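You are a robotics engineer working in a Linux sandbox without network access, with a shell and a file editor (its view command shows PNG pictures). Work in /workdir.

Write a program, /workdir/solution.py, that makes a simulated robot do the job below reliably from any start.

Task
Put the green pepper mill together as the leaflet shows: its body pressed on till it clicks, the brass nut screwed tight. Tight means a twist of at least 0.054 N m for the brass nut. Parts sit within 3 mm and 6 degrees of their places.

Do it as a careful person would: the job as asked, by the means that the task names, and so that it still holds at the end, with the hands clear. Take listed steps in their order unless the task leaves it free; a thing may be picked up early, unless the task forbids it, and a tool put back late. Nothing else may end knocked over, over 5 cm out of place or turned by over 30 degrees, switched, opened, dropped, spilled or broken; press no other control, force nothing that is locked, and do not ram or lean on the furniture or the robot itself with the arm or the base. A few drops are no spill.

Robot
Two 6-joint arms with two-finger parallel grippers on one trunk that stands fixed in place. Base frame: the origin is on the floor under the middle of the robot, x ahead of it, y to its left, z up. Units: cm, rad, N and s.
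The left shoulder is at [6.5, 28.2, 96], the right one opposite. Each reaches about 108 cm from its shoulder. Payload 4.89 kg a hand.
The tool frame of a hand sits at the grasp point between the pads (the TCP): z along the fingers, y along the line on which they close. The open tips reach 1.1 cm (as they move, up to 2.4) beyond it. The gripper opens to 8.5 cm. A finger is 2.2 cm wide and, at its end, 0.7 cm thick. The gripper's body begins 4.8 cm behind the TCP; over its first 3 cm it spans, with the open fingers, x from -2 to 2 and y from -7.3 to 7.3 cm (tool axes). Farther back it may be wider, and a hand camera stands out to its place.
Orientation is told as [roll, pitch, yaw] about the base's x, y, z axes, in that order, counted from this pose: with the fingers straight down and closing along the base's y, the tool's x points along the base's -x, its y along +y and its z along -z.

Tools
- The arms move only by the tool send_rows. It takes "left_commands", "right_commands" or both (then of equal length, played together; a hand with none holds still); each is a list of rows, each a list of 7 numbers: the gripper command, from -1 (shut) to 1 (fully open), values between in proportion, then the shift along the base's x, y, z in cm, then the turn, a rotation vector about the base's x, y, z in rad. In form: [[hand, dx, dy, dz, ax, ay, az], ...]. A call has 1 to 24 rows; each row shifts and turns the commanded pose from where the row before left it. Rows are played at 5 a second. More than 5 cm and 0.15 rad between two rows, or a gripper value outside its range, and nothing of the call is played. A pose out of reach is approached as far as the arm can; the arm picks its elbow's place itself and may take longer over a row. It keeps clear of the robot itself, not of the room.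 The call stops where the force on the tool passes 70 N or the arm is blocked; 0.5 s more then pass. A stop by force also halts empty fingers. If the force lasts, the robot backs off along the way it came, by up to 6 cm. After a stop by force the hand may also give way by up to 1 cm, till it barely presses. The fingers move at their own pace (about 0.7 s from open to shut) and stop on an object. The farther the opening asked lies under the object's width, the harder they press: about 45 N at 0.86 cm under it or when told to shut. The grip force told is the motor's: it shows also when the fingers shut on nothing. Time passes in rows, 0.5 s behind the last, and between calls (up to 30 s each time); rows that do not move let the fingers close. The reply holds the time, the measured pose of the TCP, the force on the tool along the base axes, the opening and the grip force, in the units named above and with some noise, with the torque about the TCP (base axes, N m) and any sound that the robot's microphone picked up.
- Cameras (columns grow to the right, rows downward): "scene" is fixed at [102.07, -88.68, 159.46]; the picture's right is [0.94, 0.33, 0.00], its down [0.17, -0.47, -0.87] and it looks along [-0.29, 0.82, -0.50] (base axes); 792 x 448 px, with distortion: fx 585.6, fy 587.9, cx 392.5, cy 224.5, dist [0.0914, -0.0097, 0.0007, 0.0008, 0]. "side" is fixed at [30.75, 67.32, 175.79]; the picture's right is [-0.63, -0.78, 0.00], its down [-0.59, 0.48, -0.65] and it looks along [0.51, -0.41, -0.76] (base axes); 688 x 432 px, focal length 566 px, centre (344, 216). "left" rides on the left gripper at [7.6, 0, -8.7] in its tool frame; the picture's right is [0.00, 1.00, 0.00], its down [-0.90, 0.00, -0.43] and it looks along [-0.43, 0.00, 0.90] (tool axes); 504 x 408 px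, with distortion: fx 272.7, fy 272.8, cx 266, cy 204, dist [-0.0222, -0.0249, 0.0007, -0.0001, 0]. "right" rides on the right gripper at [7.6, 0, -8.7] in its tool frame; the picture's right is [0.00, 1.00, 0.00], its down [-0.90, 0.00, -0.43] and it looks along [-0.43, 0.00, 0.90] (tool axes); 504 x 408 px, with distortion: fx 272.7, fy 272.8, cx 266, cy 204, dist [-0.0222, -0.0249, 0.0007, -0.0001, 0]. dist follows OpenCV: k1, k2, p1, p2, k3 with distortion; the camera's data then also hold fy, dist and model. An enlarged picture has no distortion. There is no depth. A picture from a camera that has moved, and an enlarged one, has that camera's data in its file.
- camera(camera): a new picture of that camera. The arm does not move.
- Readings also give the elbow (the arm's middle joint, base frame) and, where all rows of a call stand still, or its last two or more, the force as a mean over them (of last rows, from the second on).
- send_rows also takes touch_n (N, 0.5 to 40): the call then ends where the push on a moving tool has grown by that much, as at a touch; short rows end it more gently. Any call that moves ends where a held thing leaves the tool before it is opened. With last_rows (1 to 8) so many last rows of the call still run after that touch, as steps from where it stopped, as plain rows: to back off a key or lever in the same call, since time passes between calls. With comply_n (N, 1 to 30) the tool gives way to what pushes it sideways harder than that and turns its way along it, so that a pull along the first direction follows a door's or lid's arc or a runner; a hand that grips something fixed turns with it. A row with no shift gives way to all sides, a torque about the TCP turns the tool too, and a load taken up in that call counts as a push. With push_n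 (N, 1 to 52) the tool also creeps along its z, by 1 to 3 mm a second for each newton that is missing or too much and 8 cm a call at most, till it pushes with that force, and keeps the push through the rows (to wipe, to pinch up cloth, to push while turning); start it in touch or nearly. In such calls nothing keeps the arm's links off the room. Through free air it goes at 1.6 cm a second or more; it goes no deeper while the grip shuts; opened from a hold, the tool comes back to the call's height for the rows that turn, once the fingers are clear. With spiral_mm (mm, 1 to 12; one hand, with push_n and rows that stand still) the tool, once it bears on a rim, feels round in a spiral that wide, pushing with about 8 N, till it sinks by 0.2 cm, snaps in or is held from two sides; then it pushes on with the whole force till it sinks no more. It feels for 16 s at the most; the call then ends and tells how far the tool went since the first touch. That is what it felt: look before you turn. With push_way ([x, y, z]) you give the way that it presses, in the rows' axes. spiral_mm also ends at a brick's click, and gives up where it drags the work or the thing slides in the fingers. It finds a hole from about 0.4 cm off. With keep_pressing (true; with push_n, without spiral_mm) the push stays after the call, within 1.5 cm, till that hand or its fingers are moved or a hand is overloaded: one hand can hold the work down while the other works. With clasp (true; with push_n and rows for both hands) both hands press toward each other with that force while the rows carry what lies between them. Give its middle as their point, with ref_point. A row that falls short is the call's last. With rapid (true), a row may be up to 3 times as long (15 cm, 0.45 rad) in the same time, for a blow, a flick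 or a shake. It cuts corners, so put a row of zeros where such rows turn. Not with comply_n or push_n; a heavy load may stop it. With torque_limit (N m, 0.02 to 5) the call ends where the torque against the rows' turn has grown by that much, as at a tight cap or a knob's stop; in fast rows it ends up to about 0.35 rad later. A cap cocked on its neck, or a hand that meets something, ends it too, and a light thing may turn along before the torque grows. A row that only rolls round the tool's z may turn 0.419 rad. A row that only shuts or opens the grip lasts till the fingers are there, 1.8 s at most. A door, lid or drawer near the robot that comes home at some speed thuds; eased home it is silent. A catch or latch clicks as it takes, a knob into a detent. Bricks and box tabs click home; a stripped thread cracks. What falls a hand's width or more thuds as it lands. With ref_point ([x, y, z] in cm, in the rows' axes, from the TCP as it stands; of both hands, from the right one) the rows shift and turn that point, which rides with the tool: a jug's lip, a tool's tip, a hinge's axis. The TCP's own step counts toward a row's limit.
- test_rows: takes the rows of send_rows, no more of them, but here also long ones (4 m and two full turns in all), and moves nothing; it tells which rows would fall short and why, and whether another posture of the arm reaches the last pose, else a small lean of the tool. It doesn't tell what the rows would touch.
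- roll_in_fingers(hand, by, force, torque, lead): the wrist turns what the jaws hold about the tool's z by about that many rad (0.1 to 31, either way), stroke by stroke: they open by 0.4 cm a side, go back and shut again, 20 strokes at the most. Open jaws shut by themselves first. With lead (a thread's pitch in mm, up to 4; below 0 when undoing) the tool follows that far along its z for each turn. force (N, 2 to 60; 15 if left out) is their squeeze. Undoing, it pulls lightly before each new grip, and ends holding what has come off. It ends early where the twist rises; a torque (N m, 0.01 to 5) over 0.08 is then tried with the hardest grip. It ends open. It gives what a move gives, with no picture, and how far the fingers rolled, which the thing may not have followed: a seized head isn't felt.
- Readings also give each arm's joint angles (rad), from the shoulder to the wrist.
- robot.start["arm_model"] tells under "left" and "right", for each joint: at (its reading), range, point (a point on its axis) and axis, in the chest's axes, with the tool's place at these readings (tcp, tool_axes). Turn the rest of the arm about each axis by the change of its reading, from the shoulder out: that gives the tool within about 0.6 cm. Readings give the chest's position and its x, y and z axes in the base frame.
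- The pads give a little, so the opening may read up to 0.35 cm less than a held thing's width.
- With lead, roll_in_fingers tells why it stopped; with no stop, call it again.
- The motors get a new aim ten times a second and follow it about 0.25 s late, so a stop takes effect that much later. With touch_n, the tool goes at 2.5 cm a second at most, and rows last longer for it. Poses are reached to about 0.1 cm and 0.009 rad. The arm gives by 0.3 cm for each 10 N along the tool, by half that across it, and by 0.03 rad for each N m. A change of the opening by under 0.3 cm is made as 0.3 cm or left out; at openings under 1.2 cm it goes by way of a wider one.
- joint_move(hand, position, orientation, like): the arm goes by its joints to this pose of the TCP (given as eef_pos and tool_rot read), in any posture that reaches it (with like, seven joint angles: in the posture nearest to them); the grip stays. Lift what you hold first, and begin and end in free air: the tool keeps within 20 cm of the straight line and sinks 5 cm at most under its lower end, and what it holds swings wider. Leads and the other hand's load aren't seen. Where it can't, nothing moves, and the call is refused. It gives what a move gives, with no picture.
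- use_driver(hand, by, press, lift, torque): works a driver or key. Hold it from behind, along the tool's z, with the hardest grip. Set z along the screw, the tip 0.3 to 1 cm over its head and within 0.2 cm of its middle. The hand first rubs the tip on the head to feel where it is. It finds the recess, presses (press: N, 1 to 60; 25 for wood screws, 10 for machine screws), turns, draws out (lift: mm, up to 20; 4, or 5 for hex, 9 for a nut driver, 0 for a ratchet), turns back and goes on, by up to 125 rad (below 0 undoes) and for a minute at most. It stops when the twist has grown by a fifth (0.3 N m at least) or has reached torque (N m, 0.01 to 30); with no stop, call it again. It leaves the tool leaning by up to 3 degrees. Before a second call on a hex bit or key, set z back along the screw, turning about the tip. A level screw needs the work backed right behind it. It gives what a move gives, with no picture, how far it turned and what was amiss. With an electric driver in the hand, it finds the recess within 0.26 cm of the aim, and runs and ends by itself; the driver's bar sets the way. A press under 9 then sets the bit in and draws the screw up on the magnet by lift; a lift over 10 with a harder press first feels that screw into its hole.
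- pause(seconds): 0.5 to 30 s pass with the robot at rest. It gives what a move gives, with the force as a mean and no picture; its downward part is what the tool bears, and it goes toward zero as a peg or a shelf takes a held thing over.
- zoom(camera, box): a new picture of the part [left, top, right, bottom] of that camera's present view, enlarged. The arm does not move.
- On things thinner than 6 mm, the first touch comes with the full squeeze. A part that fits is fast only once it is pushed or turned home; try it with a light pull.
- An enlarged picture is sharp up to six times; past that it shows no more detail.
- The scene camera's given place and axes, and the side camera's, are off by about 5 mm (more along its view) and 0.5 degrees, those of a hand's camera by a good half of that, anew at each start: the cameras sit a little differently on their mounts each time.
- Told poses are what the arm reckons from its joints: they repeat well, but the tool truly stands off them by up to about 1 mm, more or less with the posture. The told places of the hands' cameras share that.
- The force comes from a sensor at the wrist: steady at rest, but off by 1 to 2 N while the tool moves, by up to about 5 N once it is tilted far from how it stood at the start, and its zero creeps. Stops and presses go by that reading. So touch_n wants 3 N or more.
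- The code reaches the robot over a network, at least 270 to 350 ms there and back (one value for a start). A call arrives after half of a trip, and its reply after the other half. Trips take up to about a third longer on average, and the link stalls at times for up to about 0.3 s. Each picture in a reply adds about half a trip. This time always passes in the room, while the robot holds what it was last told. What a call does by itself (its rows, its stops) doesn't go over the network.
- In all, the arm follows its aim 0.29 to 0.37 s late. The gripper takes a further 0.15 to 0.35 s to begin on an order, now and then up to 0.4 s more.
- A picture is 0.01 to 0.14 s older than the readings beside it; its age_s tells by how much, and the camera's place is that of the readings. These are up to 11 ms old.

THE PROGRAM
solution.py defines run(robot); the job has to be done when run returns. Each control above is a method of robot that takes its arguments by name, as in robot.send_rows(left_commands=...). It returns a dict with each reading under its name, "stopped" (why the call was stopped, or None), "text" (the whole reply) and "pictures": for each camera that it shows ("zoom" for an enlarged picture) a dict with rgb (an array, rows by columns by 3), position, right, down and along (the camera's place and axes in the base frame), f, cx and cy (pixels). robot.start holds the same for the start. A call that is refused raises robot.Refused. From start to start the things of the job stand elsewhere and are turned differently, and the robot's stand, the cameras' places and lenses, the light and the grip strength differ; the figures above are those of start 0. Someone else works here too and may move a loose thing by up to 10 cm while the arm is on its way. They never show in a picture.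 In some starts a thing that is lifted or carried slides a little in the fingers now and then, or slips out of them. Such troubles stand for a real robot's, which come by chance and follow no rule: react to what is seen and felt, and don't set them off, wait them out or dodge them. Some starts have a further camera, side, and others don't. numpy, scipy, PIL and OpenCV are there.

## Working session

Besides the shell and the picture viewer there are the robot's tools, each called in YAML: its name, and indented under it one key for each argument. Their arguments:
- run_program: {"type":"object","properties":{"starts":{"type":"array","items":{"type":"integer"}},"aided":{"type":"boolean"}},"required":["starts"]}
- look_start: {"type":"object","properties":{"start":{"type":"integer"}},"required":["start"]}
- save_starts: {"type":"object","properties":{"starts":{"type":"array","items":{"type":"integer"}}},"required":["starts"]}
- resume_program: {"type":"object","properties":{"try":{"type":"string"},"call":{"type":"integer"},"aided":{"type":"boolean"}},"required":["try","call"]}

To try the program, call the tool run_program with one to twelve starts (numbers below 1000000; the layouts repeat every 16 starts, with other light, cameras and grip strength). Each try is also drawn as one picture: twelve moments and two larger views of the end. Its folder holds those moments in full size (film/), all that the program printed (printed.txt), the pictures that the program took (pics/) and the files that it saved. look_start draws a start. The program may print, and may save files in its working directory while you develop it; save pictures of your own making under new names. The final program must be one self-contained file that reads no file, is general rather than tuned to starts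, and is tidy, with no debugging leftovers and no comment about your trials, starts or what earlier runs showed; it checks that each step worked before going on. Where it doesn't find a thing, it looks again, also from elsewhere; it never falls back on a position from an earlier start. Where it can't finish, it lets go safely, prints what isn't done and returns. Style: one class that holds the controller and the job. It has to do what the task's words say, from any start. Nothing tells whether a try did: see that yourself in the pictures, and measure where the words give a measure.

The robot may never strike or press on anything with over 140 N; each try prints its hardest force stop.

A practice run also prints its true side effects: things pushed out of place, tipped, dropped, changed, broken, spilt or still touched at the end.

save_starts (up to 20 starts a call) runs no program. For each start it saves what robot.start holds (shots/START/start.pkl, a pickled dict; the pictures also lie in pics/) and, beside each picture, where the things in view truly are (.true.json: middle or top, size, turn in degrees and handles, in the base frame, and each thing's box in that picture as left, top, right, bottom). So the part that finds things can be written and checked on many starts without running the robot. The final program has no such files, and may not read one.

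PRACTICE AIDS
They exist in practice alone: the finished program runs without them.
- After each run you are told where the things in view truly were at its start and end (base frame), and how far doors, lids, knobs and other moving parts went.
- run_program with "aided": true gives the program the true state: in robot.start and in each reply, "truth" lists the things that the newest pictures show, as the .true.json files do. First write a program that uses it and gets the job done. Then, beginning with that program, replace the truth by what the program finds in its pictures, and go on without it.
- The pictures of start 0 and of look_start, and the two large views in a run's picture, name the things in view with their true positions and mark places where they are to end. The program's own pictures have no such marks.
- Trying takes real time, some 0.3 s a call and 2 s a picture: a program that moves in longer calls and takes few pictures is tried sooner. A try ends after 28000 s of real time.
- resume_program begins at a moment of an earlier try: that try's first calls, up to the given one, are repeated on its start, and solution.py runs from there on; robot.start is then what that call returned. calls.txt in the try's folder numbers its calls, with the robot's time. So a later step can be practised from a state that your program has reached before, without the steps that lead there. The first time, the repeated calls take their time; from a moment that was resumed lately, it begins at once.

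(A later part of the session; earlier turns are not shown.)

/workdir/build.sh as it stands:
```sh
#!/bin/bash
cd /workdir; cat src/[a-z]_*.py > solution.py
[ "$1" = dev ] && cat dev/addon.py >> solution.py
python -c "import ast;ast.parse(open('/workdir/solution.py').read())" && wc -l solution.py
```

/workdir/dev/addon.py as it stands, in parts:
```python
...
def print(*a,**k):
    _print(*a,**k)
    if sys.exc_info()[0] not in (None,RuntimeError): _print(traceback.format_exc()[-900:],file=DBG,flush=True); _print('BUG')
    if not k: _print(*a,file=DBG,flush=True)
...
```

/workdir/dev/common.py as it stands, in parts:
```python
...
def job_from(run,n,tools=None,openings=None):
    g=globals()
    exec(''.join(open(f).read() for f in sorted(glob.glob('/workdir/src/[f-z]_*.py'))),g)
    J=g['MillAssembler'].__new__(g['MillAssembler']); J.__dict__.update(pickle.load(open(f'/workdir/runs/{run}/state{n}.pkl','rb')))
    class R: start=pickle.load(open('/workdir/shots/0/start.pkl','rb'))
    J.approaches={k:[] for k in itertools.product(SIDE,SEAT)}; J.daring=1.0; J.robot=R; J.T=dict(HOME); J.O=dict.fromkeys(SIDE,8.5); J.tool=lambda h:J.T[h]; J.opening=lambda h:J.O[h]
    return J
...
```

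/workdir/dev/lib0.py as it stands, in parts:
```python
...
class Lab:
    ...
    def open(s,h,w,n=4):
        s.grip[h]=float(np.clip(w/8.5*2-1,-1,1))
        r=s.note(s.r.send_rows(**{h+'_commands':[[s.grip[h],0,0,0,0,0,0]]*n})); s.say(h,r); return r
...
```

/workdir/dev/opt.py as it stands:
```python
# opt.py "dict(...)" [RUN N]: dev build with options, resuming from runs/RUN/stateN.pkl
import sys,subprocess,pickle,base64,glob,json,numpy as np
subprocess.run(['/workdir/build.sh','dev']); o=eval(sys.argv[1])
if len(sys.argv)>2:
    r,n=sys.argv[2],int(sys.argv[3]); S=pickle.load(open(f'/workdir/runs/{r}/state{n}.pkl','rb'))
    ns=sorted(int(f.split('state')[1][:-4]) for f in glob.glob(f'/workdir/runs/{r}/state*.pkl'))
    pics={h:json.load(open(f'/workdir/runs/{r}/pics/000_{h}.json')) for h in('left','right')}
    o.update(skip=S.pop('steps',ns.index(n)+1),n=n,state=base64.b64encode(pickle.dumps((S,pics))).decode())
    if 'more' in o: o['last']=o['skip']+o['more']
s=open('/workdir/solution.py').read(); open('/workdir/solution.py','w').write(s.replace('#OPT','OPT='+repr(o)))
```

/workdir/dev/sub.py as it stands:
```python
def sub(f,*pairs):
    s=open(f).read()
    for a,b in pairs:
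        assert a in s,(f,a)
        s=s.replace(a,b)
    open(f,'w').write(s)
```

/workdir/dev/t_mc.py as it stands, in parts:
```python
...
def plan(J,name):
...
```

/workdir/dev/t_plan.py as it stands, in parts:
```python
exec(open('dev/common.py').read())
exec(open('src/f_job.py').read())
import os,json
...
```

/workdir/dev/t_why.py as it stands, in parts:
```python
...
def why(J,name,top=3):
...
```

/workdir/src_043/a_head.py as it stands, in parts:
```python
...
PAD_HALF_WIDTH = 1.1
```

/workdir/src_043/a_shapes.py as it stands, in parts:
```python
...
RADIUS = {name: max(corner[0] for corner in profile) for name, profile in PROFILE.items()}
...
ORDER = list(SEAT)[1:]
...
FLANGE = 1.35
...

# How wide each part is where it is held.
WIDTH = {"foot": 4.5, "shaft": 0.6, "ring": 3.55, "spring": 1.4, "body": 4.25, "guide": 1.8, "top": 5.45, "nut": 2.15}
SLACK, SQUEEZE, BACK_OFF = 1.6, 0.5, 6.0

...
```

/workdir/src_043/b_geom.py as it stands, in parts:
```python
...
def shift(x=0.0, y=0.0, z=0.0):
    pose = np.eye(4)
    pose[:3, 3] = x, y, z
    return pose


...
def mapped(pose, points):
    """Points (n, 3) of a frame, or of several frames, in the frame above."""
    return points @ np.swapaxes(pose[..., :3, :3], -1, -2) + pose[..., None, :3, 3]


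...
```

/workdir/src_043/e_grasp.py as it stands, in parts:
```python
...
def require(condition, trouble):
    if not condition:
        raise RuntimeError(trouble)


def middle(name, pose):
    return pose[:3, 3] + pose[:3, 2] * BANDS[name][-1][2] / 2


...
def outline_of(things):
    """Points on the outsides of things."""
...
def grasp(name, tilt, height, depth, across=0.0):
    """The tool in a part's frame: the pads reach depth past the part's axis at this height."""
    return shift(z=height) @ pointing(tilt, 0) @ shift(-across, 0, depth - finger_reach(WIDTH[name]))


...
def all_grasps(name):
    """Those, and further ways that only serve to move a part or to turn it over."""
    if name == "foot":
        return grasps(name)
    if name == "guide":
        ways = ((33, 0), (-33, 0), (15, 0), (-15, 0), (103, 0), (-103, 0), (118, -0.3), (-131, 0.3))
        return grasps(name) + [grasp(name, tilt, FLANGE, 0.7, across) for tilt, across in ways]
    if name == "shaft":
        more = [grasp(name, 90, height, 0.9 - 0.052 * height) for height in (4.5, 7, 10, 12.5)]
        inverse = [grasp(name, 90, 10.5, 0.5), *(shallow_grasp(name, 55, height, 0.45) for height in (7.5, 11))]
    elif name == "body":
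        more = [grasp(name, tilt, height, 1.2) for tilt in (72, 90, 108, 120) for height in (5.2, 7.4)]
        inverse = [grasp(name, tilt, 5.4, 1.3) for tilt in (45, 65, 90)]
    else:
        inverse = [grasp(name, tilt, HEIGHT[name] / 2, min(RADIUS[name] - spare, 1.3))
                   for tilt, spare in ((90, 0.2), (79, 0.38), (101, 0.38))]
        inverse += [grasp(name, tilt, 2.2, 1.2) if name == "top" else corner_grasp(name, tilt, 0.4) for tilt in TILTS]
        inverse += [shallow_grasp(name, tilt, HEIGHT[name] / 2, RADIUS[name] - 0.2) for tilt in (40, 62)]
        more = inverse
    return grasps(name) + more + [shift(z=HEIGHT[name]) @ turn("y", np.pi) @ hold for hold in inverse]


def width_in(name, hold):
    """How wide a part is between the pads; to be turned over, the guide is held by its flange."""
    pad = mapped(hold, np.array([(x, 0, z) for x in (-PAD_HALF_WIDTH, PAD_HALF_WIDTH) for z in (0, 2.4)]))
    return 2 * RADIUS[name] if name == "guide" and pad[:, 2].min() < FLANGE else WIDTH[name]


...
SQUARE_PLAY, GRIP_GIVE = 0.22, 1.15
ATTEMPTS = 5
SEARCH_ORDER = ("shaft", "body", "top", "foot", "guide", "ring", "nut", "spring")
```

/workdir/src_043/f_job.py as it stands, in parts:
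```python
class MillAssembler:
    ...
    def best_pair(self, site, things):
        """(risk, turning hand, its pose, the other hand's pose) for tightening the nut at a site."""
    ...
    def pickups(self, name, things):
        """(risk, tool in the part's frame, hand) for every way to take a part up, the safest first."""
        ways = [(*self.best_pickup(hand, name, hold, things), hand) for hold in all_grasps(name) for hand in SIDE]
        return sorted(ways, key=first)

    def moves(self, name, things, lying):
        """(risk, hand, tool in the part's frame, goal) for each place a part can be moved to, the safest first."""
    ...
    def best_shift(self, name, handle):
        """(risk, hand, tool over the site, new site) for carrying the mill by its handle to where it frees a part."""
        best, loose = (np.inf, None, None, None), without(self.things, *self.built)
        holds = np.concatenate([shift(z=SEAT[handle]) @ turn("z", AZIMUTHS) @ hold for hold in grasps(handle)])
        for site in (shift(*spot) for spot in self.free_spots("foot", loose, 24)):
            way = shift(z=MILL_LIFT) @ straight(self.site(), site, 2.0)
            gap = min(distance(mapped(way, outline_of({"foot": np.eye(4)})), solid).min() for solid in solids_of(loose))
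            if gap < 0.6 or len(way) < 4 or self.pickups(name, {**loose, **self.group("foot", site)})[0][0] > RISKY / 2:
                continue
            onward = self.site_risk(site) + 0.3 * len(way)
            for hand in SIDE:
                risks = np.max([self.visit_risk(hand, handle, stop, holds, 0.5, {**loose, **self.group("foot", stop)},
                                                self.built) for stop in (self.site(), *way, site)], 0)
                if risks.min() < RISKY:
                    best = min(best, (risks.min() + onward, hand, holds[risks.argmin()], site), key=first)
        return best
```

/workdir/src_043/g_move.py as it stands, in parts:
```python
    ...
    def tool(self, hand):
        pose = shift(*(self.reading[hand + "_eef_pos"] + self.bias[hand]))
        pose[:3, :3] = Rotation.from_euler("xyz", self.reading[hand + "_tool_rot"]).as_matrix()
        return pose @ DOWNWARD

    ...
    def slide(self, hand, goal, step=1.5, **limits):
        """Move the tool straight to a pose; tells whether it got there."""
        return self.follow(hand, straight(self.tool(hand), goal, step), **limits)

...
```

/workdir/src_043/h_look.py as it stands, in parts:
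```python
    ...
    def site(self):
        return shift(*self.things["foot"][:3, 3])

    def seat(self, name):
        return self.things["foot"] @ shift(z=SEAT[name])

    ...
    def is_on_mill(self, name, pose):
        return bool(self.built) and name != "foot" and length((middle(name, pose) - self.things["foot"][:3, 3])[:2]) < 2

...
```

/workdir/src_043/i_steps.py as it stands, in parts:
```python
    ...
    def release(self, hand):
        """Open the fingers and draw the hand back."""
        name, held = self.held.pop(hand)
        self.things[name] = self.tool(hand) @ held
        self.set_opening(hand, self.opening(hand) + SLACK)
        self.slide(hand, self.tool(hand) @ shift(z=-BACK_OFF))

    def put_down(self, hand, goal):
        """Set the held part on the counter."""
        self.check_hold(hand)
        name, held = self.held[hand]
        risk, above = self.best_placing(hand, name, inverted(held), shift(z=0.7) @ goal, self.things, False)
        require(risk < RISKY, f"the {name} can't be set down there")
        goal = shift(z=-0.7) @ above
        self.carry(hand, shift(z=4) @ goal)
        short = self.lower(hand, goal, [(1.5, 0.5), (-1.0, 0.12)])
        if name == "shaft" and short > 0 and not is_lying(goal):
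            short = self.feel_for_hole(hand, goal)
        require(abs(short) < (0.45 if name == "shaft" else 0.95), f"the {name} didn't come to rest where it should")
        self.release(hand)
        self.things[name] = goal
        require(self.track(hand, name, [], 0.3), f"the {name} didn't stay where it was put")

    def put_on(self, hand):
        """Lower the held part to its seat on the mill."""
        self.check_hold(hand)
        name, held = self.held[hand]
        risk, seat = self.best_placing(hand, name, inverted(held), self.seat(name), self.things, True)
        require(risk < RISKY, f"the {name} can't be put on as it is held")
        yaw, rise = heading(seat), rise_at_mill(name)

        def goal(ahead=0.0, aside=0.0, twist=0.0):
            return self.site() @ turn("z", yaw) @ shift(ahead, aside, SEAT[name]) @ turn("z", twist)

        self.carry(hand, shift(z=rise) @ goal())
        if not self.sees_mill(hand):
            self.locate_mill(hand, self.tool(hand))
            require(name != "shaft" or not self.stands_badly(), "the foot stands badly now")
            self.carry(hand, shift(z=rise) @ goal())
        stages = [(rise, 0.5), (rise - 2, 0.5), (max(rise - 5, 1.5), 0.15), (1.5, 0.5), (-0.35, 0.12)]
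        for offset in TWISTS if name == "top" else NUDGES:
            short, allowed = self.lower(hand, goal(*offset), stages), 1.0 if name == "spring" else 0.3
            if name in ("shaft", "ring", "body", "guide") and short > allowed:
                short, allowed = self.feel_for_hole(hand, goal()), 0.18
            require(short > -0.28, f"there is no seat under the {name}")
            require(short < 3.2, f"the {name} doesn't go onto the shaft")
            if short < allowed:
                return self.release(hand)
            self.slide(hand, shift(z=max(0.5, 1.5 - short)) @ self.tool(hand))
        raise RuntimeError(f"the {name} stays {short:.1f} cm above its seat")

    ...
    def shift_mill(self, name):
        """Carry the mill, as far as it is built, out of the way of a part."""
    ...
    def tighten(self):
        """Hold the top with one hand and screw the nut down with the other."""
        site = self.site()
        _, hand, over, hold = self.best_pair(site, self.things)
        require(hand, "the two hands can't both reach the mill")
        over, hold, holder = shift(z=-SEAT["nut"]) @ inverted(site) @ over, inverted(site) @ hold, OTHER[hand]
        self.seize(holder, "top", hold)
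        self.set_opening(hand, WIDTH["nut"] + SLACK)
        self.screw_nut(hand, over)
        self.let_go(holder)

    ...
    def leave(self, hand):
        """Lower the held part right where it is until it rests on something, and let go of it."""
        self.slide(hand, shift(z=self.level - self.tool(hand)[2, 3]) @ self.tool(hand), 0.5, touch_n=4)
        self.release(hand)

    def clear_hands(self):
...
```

```bash
cd /workdir; cat > /tmp/e.py <<'E'
exec(open('/workdir/dev/sub.py').read())
sub('src/a_shapes.py',('''SLACK, SQUEEZE, BACK_OFF''','''BULGES = {"guide": [(0, FLANGE, 3.8)], "body": [(0, 1.8, 5.7), (10.3, 11.2, 5.2)]}
SLACK, SQUEEZE, BACK_OFF'''),
('# How wide each part is where it is held.','# How wide each part is where it is held, and the wider places (bottom, top, width) that serve if need be.'))
sub('src/e_grasp.py',('''        more = [grasp(name, tilt, height, 1.2) for tilt in (72, 90, 108, 120) for height in (5.2, 7.4)]
''','''        more = [grasp(name, tilt, height, 1.2) for tilt in (72, 90, 108, 120) for height in (5.2, 7.4)]
        more += [grasp(name, tilt, height, 1.4) for tilt in (65, 90, 115) for height in (1.6, 10.0)]
'''),
('''    """How wide a part is between the pads; to be turned over, the guide is held by its flange."""
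    pad = mapped(hold, np.array([(x, 0, z) for x in (-PAD_HALF_WIDTH, PAD_HALF_WIDTH) for z in (0, 2.4)]))
    return 2 * RADIUS[name] if name == "guide" and pad[:, 2].min() < FLANGE else WIDTH[name]
''','''    """How wide a part is between the pads."""
    pad = mapped(hold, np.array([(x, 0, z) for x in (-PAD_HALF_WIDTH, PAD_HALF_WIDTH) for z in (0, 2.4)]))[:, 2]
    return next((width for bottom, top, width in BULGES.get(name, ()) if pad.min() < top and pad.max() > bottom),
                WIDTH[name])
'''))
sub('src/f_job.py',('''        return sorted(ways, key=first)

    def moves''','''        return sorted(((risk + 4 * (width_in(name, hold) > WIDTH[name]), hold, hand) for risk, hold, hand in ways),
                      key=first)

    def moves'''),
('len(way) < 4 or','len(way) < 3 or'))
sub('src/i_steps.py',('''        require(abs(short) < (0.45 if name == "shaft" else 0.95), f"the {name} didn't come to rest where it should")
''','''        allowed = {"shaft": 0.45, "spring": SPRING_SLIDE}.get(name, 0.95)
        require(abs(short) < allowed, f"the {name} didn't come to rest where it should")
'''),
('1.0 if name == "spring" else 0.3','SPRING_SLIDE if name == "spring" else 0.3'),
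('''        self.slide(hand, shift(z=self.level - self.tool(hand)[2, 3]) @ self.tool(hand), 0.5, touch_n=4)
        self.release(hand)
''','''        name = self.held[hand][0]
        self.slide(hand, shift(z=self.level - self.tool(hand)[2, 3]) @ self.tool(hand), 0.5, touch_n=4)
        self.release(hand)
        pose = self.things[name]
        if not self.is_on_mill(name, pose):
            self.things[name] = shift(z=self.level - outline_of({name: pose})[:, 2].min()) @ pose
'''),
('''        """Hold the top with one hand and screw the nut down with the other."""
''','''        """Hold the top with one hand and screw the nut down with the other."""
        if not self.best_pair(self.site(), self.things)[1]:
            self.shift_mill("nut")
'''))
sub('src/f_job.py',('ATTEMPTS = 5','SPRING_SLIDE = 1.9\nATTEMPTS = 5')) if 'ATTEMPTS = 5' in open('src/f_job.py').read() else sub('src/e_grasp.py',('ATTEMPTS = 5','SPRING_SLIDE = 1.9\nATTEMPTS = 5'))
sub('dev/opt.py',("o.update(skip=S.pop('steps',ns.index(n)+1),","o.update(skip=o.get('skip',S.get('steps',ns.index(n)+1)),"))
E
python /tmp/e.py; cat > /tmp/a.py <<'E'
exec(open('/workdir/dev/t_why.py').read().split("if __name__")[0])
exec(open('/workdir/dev/t_mc.py').read().split('def plan')[1].split('if count:')[0].join(['def plan','']))
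print([width_in('body',h) for h in all_grasps('body')]); print([width_in('guide',h) for h in all_grasps('guide')])
for n in (165,266):
    J=job_from('043_start142',n); why(J,'body',3)
    mv=J.moves; 
    t=time.time(); print(plan(J,'body'),middle('body',J.things['body']),time.time()-t)
J=job_from('043_start142',266)
for k in ORDER: 
    if k not in J.built: J.built.append(k); J.things[k]=J.seat(k)
print(J.best_pair(J.site(),J.things)[:2]); t=time.time(); r=J.best_shift('nut','body'); print(r[:2],r[3],time.time()-t)
E
python /tmp/a.py
```

```text
[4.25, 4.25, 4.25, 4.25, 4.25, 4.25, 4.25, 4.25, 4.25, 4.25, 4.25, 4.25, 4.25, 4.25, 5.7, 5.2, 5.7, 5.2, 5.7, 5.2, 4.25, 4.25, 4.25]
[1.8, 1.8, 1.8, 1.8, 1.8, 1.8, 1.8, 1.8, 3.8, 3.8, 3.8, 3.8, 3.8, 3.8, 3.8, 3.8]
8.5 18 left tilt 115 world 24 room 0.7 {'furn': 1.18}
163.7 16 left tilt 90 world 15 room 5.9 {'counter': 0.78, 'top': 0.44, 'nut': 1.02}
10000.3 17 left tilt 90 world 1 room 5.3 {'furn': -4.05}
(True, ['body']) [ 75.5  -12.    92.68] 0.8118565082550049
2.4 16 left tilt 90 world 15 room 5.9 {'counter': 0.75}
2.4 16 right tilt 90 world 15 room 5.0 {'counter': 0.75}
2.6 18 right tilt 115 world 28 room 5.0 {'counter': 0.46, 'guide': 1.19}
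(True, ['body']) [74.5  -6.5  95.54] 0.4475107192993164
(25.0, None)
(np.float64(4.283716618058), 'right') [[  1.     0.     0.    75.5 ]
 [  0.     1.     0.   -12.  ]
 [  0.     0.     1.    89.94]
 [  0.     0.     0.     1.  ]] 13.544612169265747
```

```bash
cd /workdir; python dev/opt.py "dict(skip=5)" 043_start142 266
```

```text
2079 solution.py
```

resume_program:
  try: "043_start142"
  call: 266
  aided: true

```text
start 142: the program ran to its end; ended at 1217 s after 283 calls; force stops 0; side effects: none; picture: runs/044_start142/film.png
truly, at the start (base frame, cm): mill foot middle [85.7, 5.9, 91.3], turned -87.0 degrees; mill shaft middle [86.0, -5.0, 99.7], turned -64.0 degrees; grinding ring middle [73.5, -10.5, 90.9], turned 54.0 degrees; mill spring middle [79.5, -14.3, 91.2], turned 60.0 degrees; shaft guide middle [74.6, 2.0, 91.3], turned -92.0 degrees; green mill top middle [76.1, 16.8, 92.2], turned -19.0 degrees; green mill body middle [85.1, 16.5, 92.7], turned 83.0 degrees; brass nut middle [78.8, 10.5, 90.8], turned 86.0 degrees; leaflet middle [81.0, 44.6, 103.3], turned -94.0 degrees; dish cloth middle [81.7, -33.2, 90.1], its own corners [[69.6, -20.8, 90.3], [69.1, -44.5, 90.1], [93.0, -45.1, 90.1], [93.5, -21.4, 90.1]], 100% lying open
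truly, at the end (base frame, cm): mill foot middle [75.5, -12.3, 91.3], turned -87.0 degrees; mill shaft middle [75.5, -12.4, 99.6], turned -68.0 degrees; grinding ring middle [75.6, -12.3, 92.5], turned 70.0 degrees; mill spring middle [75.5, -12.4, 94.4], turned 91.0 degrees; shaft guide middle [75.6, -12.3, 102.9], turned -139.0 degrees; green mill top middle [75.6, -12.4, 105.3], turned -68.0 degrees; green mill body middle [75.5, -12.3, 97.2], turned 77.0 degrees; brass nut middle [75.5, -12.4, 108.3], turned -64.0 degrees
truly, parts that move: salt mill head turns from 0 (shut) to 360 (open) degrees: 0 at the start, 0 to 0 on the way, 0 at the end; salt mill nut turns from 0 (shut) to 180 (open) degrees: 0 at the start, 0 to 0 on the way, 0 at the end; kitchen scale tare button slides from 0 (shut) to 2 (open) mm: -0 at the start, -0 to -0 on the way, -0 at the end; kettle switch turns from 0 (shut) to 14 (open) degrees: 0 at the start, 0 to 0 on the way, 0 at the end; kettle lid turns from 0 (shut) to 82 (open) degrees: -0 at the start, -0 to -0 on the way, -0 at the end
Trouble: the nut slipped out of the fingers.
```

```bash
cd /workdir; grep -v "identify .* True\|track\|twist\|rolled\|nut \[" runs/044_start142/dbg.txt | sed 's/  */ /g; s/\[ /[/g; s/ \]/]/g' | cut -c1-130 | head -70;  python dev/opt.py "dict(more=1)" 043_start142 165
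```

```text
[266|513] == add body
[266|513] pick body left tilt 65 world 30 [79.8 2.34 93.46]
 opening 5.66 33.6
 hold #4 [0.95 0.95 0.96] [-0. -0. 0.01] 0.1 err[-0.02 -0.07 -0.12] lean 92/91
 carry 23 rows; from [79.85 2.33 97.54] z [8. 8. 8. 8. 8. 8.]
 hold #5 [0.85 0.85 0.85] [-0.01 -0. -0.] 0.0 err[-0.04 -0.03 -0.02] lean 0/0
 hold #6 [0.87 0.87 0.87] [-0.01 0.01 -0.] 0.0 err[-0.05 -0.07 -0.09] lean 0/0
 [286|551] lowered, short 0.01 [-0.5, -0.3, 0.3] [74.5 -6.5 89.94]
[295|569] pick body right tilt 50 world 50 [74.34 -6.7 96.62]
 opening 4.21 33.6
 hold #14 [0.85 0.84 0.84] [-0. 0.01 -0.] 0.0 err[0.03 0.16 -0.08] lean 0/0
 carry 29 rows; from [74.11 -6.56 100.66] z [11. 11. 11. 16. 22. 28. 28. 28.]
 SEES own body True #15 [0.7] vis 0.12
 hold #16 [0.8 0.8 0.81] [-0. -0.01 -0.] 0.1 err[0.05 0.09 -0.02] lean 0/0
 hold #17 [0.83 0.83 0.85] [-0. -0. -0.] 0.1 err[0.05 0.11 -0.05] lean 0/0
 [321|620] lowered, short 0.09 [-0.1, 0.4, 2.0] [90.59 -14.82 91.57]
 [324|624] seated body True #18 [0.75] err[-0.01 0.08 -0.13] lean 0/0
[324|624] == press_body
 heard : snap
[335|648] == add guide
[340|654] pick guide right tilt 40 world 40 [76.95 6.49 94.28]
 opening 1.72 18.5
 hold #27 [0.83 0.83 0.83] [0. -0. 0.] 0.0 err[-0.06 0.04 -0.05] lean 0/0
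 carry 33 rows; from [77.07 6.58 98.25] z [8. 12. 12. 12. 12. 17. 22. 25. 25.]
 SEES own guide True #28 [0.77] vis 0.44
 hold #29 [0.83 0.83 0.83] [-0. -0. -0.] 0.0 err[-0.09 0.1 -0.09] lean 0/0
 hold #30 [0.83 0.83 0.83] [0. 0. 0.] 0.0 err[-0.01 0.13 -0.01] lean 0/1
 [364|700] lowered, short 0.10 [-0.5, -0.4, 2.5] [90.6 -14.82 101.51]
 [367|704] seated guide True #31 [0.76] err[-0.1 0.08 -0.14] lean 0/0
[367|704] == add top
[371|709] pick top right tilt 40 world 40 [76.03 16.48 92.75]
 opening 5.42 19.7
 hold #38 [0.81 0.8 0.8] [-0. 0. -0.] 0.0 err[-0.04 0.11 -0.03] lean 0/0
 carry 46 rows; from [76.06 16.63 96.78] z [7. 11. 11. 11. 11. 11. 11. 11. 17. 22. 24. 24.]
 SEES own top True #39 [0.57] vis 0.60
 hold #40 [0.83 0.86 0.88] [0. -0.01 0.01] 0.0 err[0.01 0.06 0.02] lean 0/0
 [392|752] lowered, short 2.64 [-0.5, -0.2, 3.1] [90.59 -14.82 103.05]
 hold #41 [0.83 0.85 0.87] [-0. 0.01 0.01] 0.1 err[0.01 0.12 -0.06] lean 0/0
 hold #42 [0.81 0.84 0.85] [0.02 0. 0.01] 0.1 err[-0.01 0.18 -0.09] lean 0/0
 [399|763] lowered, short 0.02 [-0.7, 0.3, 2.7] [90.59 -14.82 103.05]
 [402|767] seated top True #43 [0.7] err[-0.01 0.18 -0.05] lean 0/0
[402|767] == add nut
[406|772] pick nut right tilt 20 world 20 [78.42 10.38 93.23]
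 stopped send_rows stopped in row 3 (right hand): the held thing left the tool; the commanded pose is now the measured one
Trouble: the nut slipped out of the fingers.
[437|827] pick nut left tilt 62 world 27 [76.38 13.27 92.76]
 opening 2.15 19.8
 hold #62 [0.87 0.88 0.87] [-0. 0. 0.] 0.0 err[-0.02 -0.01 -0.03] lean 89/90
 carry 30 rows; from [76.29 13.16 96.84] z [7. 7. 7. 7. 7. 7. 7. 7.]
 hold #63 [0.87 0.87 0.88] [0. 0. 0.] 0.0 err[-0.08 -0.02 -0.05] lean 0/2
 hold #64 [0.87 0.87 0.88] [0.01 -0.01 0.] 0.1 err[-0.04 0.03 -0.04] lean 0/2
 [459|875] lowered, short 0.04 [0.4, -1.1, 1.3] [75.75 7.75 89.94]
[467|892] pick nut right tilt 40 world 40 [75.29 7.81 92.87]
 opening 2.15 19.9
 hold #72 [0.87 0.87 0.87] [-0.01 0.01 -0.] 0.0 err[-0.07 0.14 -0.01] lean 0/0
 carry 34 rows; from [75.1 8.02 96.86] z [7. 11. 11. 11. 11. 15. 21. 24. 24.]
 SEES own nut True #73 [0.63] vis 0.68
 hold #74 [0.87 0.87 0.88] [-0. -0. 0.] 0.0 err[-0.09 0.06 -0.07] lean 0/0
 hold #75 [0.88 0.87 0.84] [-0. 0. -0.] 0.0 err[-0.05 0.09 -0.04] lean 0/0
 [489|929] lowered, short -0.01 [-1.9, -0.6, 3.0] [90.58 -14.84 107.99]
 [492|932] seated nut True #76 [0.77] err[-0.12 0.16 -0.01] lean 0/0
[492|932] == tighten
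[544|1202] == clear_hands
2079 solution.py
```

resume_program:
  try: "043_start142"
  call: 165
  aided: true

```text
start 142: the program ran to its end; ended at 429 s after 63 calls; force stops 0; side effects: none; picture: runs/045_start142/film.png
truly, at the start (base frame, cm): mill foot middle [85.7, 5.9, 91.3], turned -87.0 degrees; mill shaft middle [86.0, -5.0, 99.7], turned -64.0 degrees; grinding ring middle [73.5, -10.5, 90.9], turned 54.0 degrees; mill spring middle [79.5, -14.3, 91.2], turned 60.0 degrees; shaft guide middle [74.6, 2.0, 91.3], turned -92.0 degrees; green mill top middle [76.1, 16.8, 92.2], turned -19.0 degrees; green mill body middle [85.1, 16.5, 92.7], turned 83.0 degrees; brass nut middle [78.8, 10.5, 90.8], turned 86.0 degrees; leaflet middle [81.0, 44.6, 103.3], turned -94.0 degrees; dish cloth middle [81.7, -33.2, 90.1], its own corners [[69.6, -20.8, 90.3], [69.1, -44.5, 90.1], [93.0, -45.1, 90.1], [93.5, -21.4, 90.1]], 100% lying open
truly, at the end (base frame, cm): mill foot middle [73.4, -0.7, 91.3], turned -87.0 degrees; mill shaft middle [73.4, -0.7, 99.6], turned -60.0 degrees; grinding ring middle [73.4, -0.6, 92.5], turned 70.0 degrees; mill spring middle [73.3, -0.6, 94.4], turned 99.0 degrees; shaft guide middle [77.5, 7.2, 91.3], turned -91.0 degrees; green mill top middle [76.1, 16.8, 92.2], turned -19.0 degrees; green mill body middle [73.3, -0.7, 97.3], turned -139.0 degrees; brass nut middle [78.8, 10.5, 90.8], turned 86.0 degrees; shaft rack middle [86.0, -5.0, 90.9], turned -64.0 degrees; dish cloth middle [81.7, -33.2, 90.1], its own corners [[69.6, -20.8, 90.3], [69.1, -44.5, 90.1], [93.0, -45.1, 90.1], [93.5, -21.4, 90.1]], 100% lying open
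truly, parts that move: salt mill head turns from 0 (shut) to 360 (open) degrees: 0 at the start, 0 to 0 on the way, 0 at the end; salt mill nut turns from 0 (shut) to 180 (open) degrees: 0 at the start, 0 to 0 on the way, 0 at the end; kitchen scale tare button slides from 0 (shut) to 2 (open) mm: -0 at the start, -0 to -0 on the way, -0 at the end
```

```bash
cd /workdir; ls runs/043_start138/state*; grep -n "==" runs/043_start138/dbg.txt | head; n=$(grep "== add spring" runs/043_start138/dbg.txt | sed 's/\[\([0-9]*\)|.*/\1/'); echo $n; python dev/opt.py "dict(more=1)" 043_start138 $n
```

```text
runs/043_start138/state288.pkl
runs/043_start138/state36.pkl
runs/043_start138/state65.pkl
runs/043_start138/state99.pkl
1:[0|0] == map_counter
10:[36|55] == place_foot
12:[36|55] == add shaft
27:[65|112] == add ring
42:[99|178] == add spring
132:[284|502] == clear_hands
99
2079 solution.py
```

resume_program:
  try: "043_start138"
  call: 99
  aided: true

```text
start 138: the program ran to its end; ended at 235 s after 28 calls; force stops 0; side effects: none; picture: runs/046_start138/film.png
truly, at the start (base frame, cm): mill foot middle [63.8, -3.9, 91.3], turned 6.0 degrees; mill shaft middle [79.4, -3.7, 99.7], turned -109.0 degrees; grinding ring middle [62.1, 15.1, 90.9], turned 112.0 degrees; mill spring middle [66.5, -18.5, 91.2], turned 66.0 degrees; shaft guide middle [64.1, 3.9, 91.3], turned 87.0 degrees; green mill top middle [71.9, 13.9, 92.2], turned 121.0 degrees; green mill body middle [80.0, 14.0, 95.6], turned -90.0 degrees; brass nut middle [74.1, 5.2, 90.8], turned -17.0 degrees; dish cloth middle [71.7, -33.2, 90.1], its own corners [[59.6, -20.8, 90.3], [59.1, -44.5, 90.1], [83.0, -45.1, 90.1], [83.5, -21.4, 90.1]], 100% lying open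; leaflet middle [71.4, 42.8, 103.3], turned -88.0 degrees; shaft rack middle [79.4, -3.7, 90.9], turned -109.0 degrees
truly, at the end (base frame, cm): mill foot middle [63.8, -3.9, 91.3], turned 6.0 degrees; mill shaft middle [63.7, -3.9, 99.6], turned -120.0 degrees; grinding ring middle [63.7, -3.9, 92.5], turned 98.0 degrees; mill spring middle [63.8, -3.9, 94.4], turned 98.0 degrees; shaft guide middle [64.1, 3.9, 91.3], turned 87.0 degrees; green mill top middle [71.9, 13.9, 92.2], turned 121.0 degrees; green mill body middle [80.0, 14.0, 95.6], turned -90.0 degrees; brass nut middle [74.1, 5.2, 90.8], turned -17.0 degrees; shaft rack middle [79.4, -3.8, 90.9], turned -109.0 degrees; dish cloth middle [71.7, -33.2, 90.1], its own corners [[59.6, -20.8, 90.3], [59.1, -44.5, 90.1], [83.0, -45.1, 90.1], [83.5, -21.4, 90.1]], 100% lying open; leaflet middle [71.4, 42.8, 103.3], turned -88.0 degrees; oven glove middle [95.1, -33.9, 91.4], turned -85.0 degrees
truly, parts that move: salt mill head turns from 0 (shut) to 360 (open) degrees: 0 at the start, 0 to 0 on the way, 0 at the end
```

```bash
cd /workdir; r=$(ls -d runs/*_start138 | tail -1); grep -v "identify .* True\|track\|twist\|rolled\|nut \[" $r/dbg.txt | sed 's/  */ /g; s/\[ /[/g; s/ \]/]/g' | cut -c1-130 | head -20; ./build.sh dev
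```

```text
[99|178] == add spring
[103|183] pick spring right tilt 42 world 42 [65.72 -18.79 93.25]
 opening 1.48 32.0
 hold #4 [] [0. 0. 0.] 0.0 err[-0.06 -0.15 -0.07] lean 0/0
 carry 27 rows; from [65.68 -18.96 97.19] z [7. 7. 11. 17. 23. 24. 24.]
 SEES own spring True #5 [0.65] vis 0.37
 hold #5 [] [0. 0. 0.] 0.0 err[-0.07 -0.26 0.07] lean 0/1
 hold #5 [] [0. 0. 0.] 0.0 err[-0.12 -0.19 0.07] lean 0/0
 [124|231] lowered, short 0.05 [0.9, -2.1, 0.8] [63.67 -4.08 93.22]
 [127|234] seated spring True #6 [0.78] err[-0.13 -0.18 0.02] lean 0/0
2079 solution.py
```

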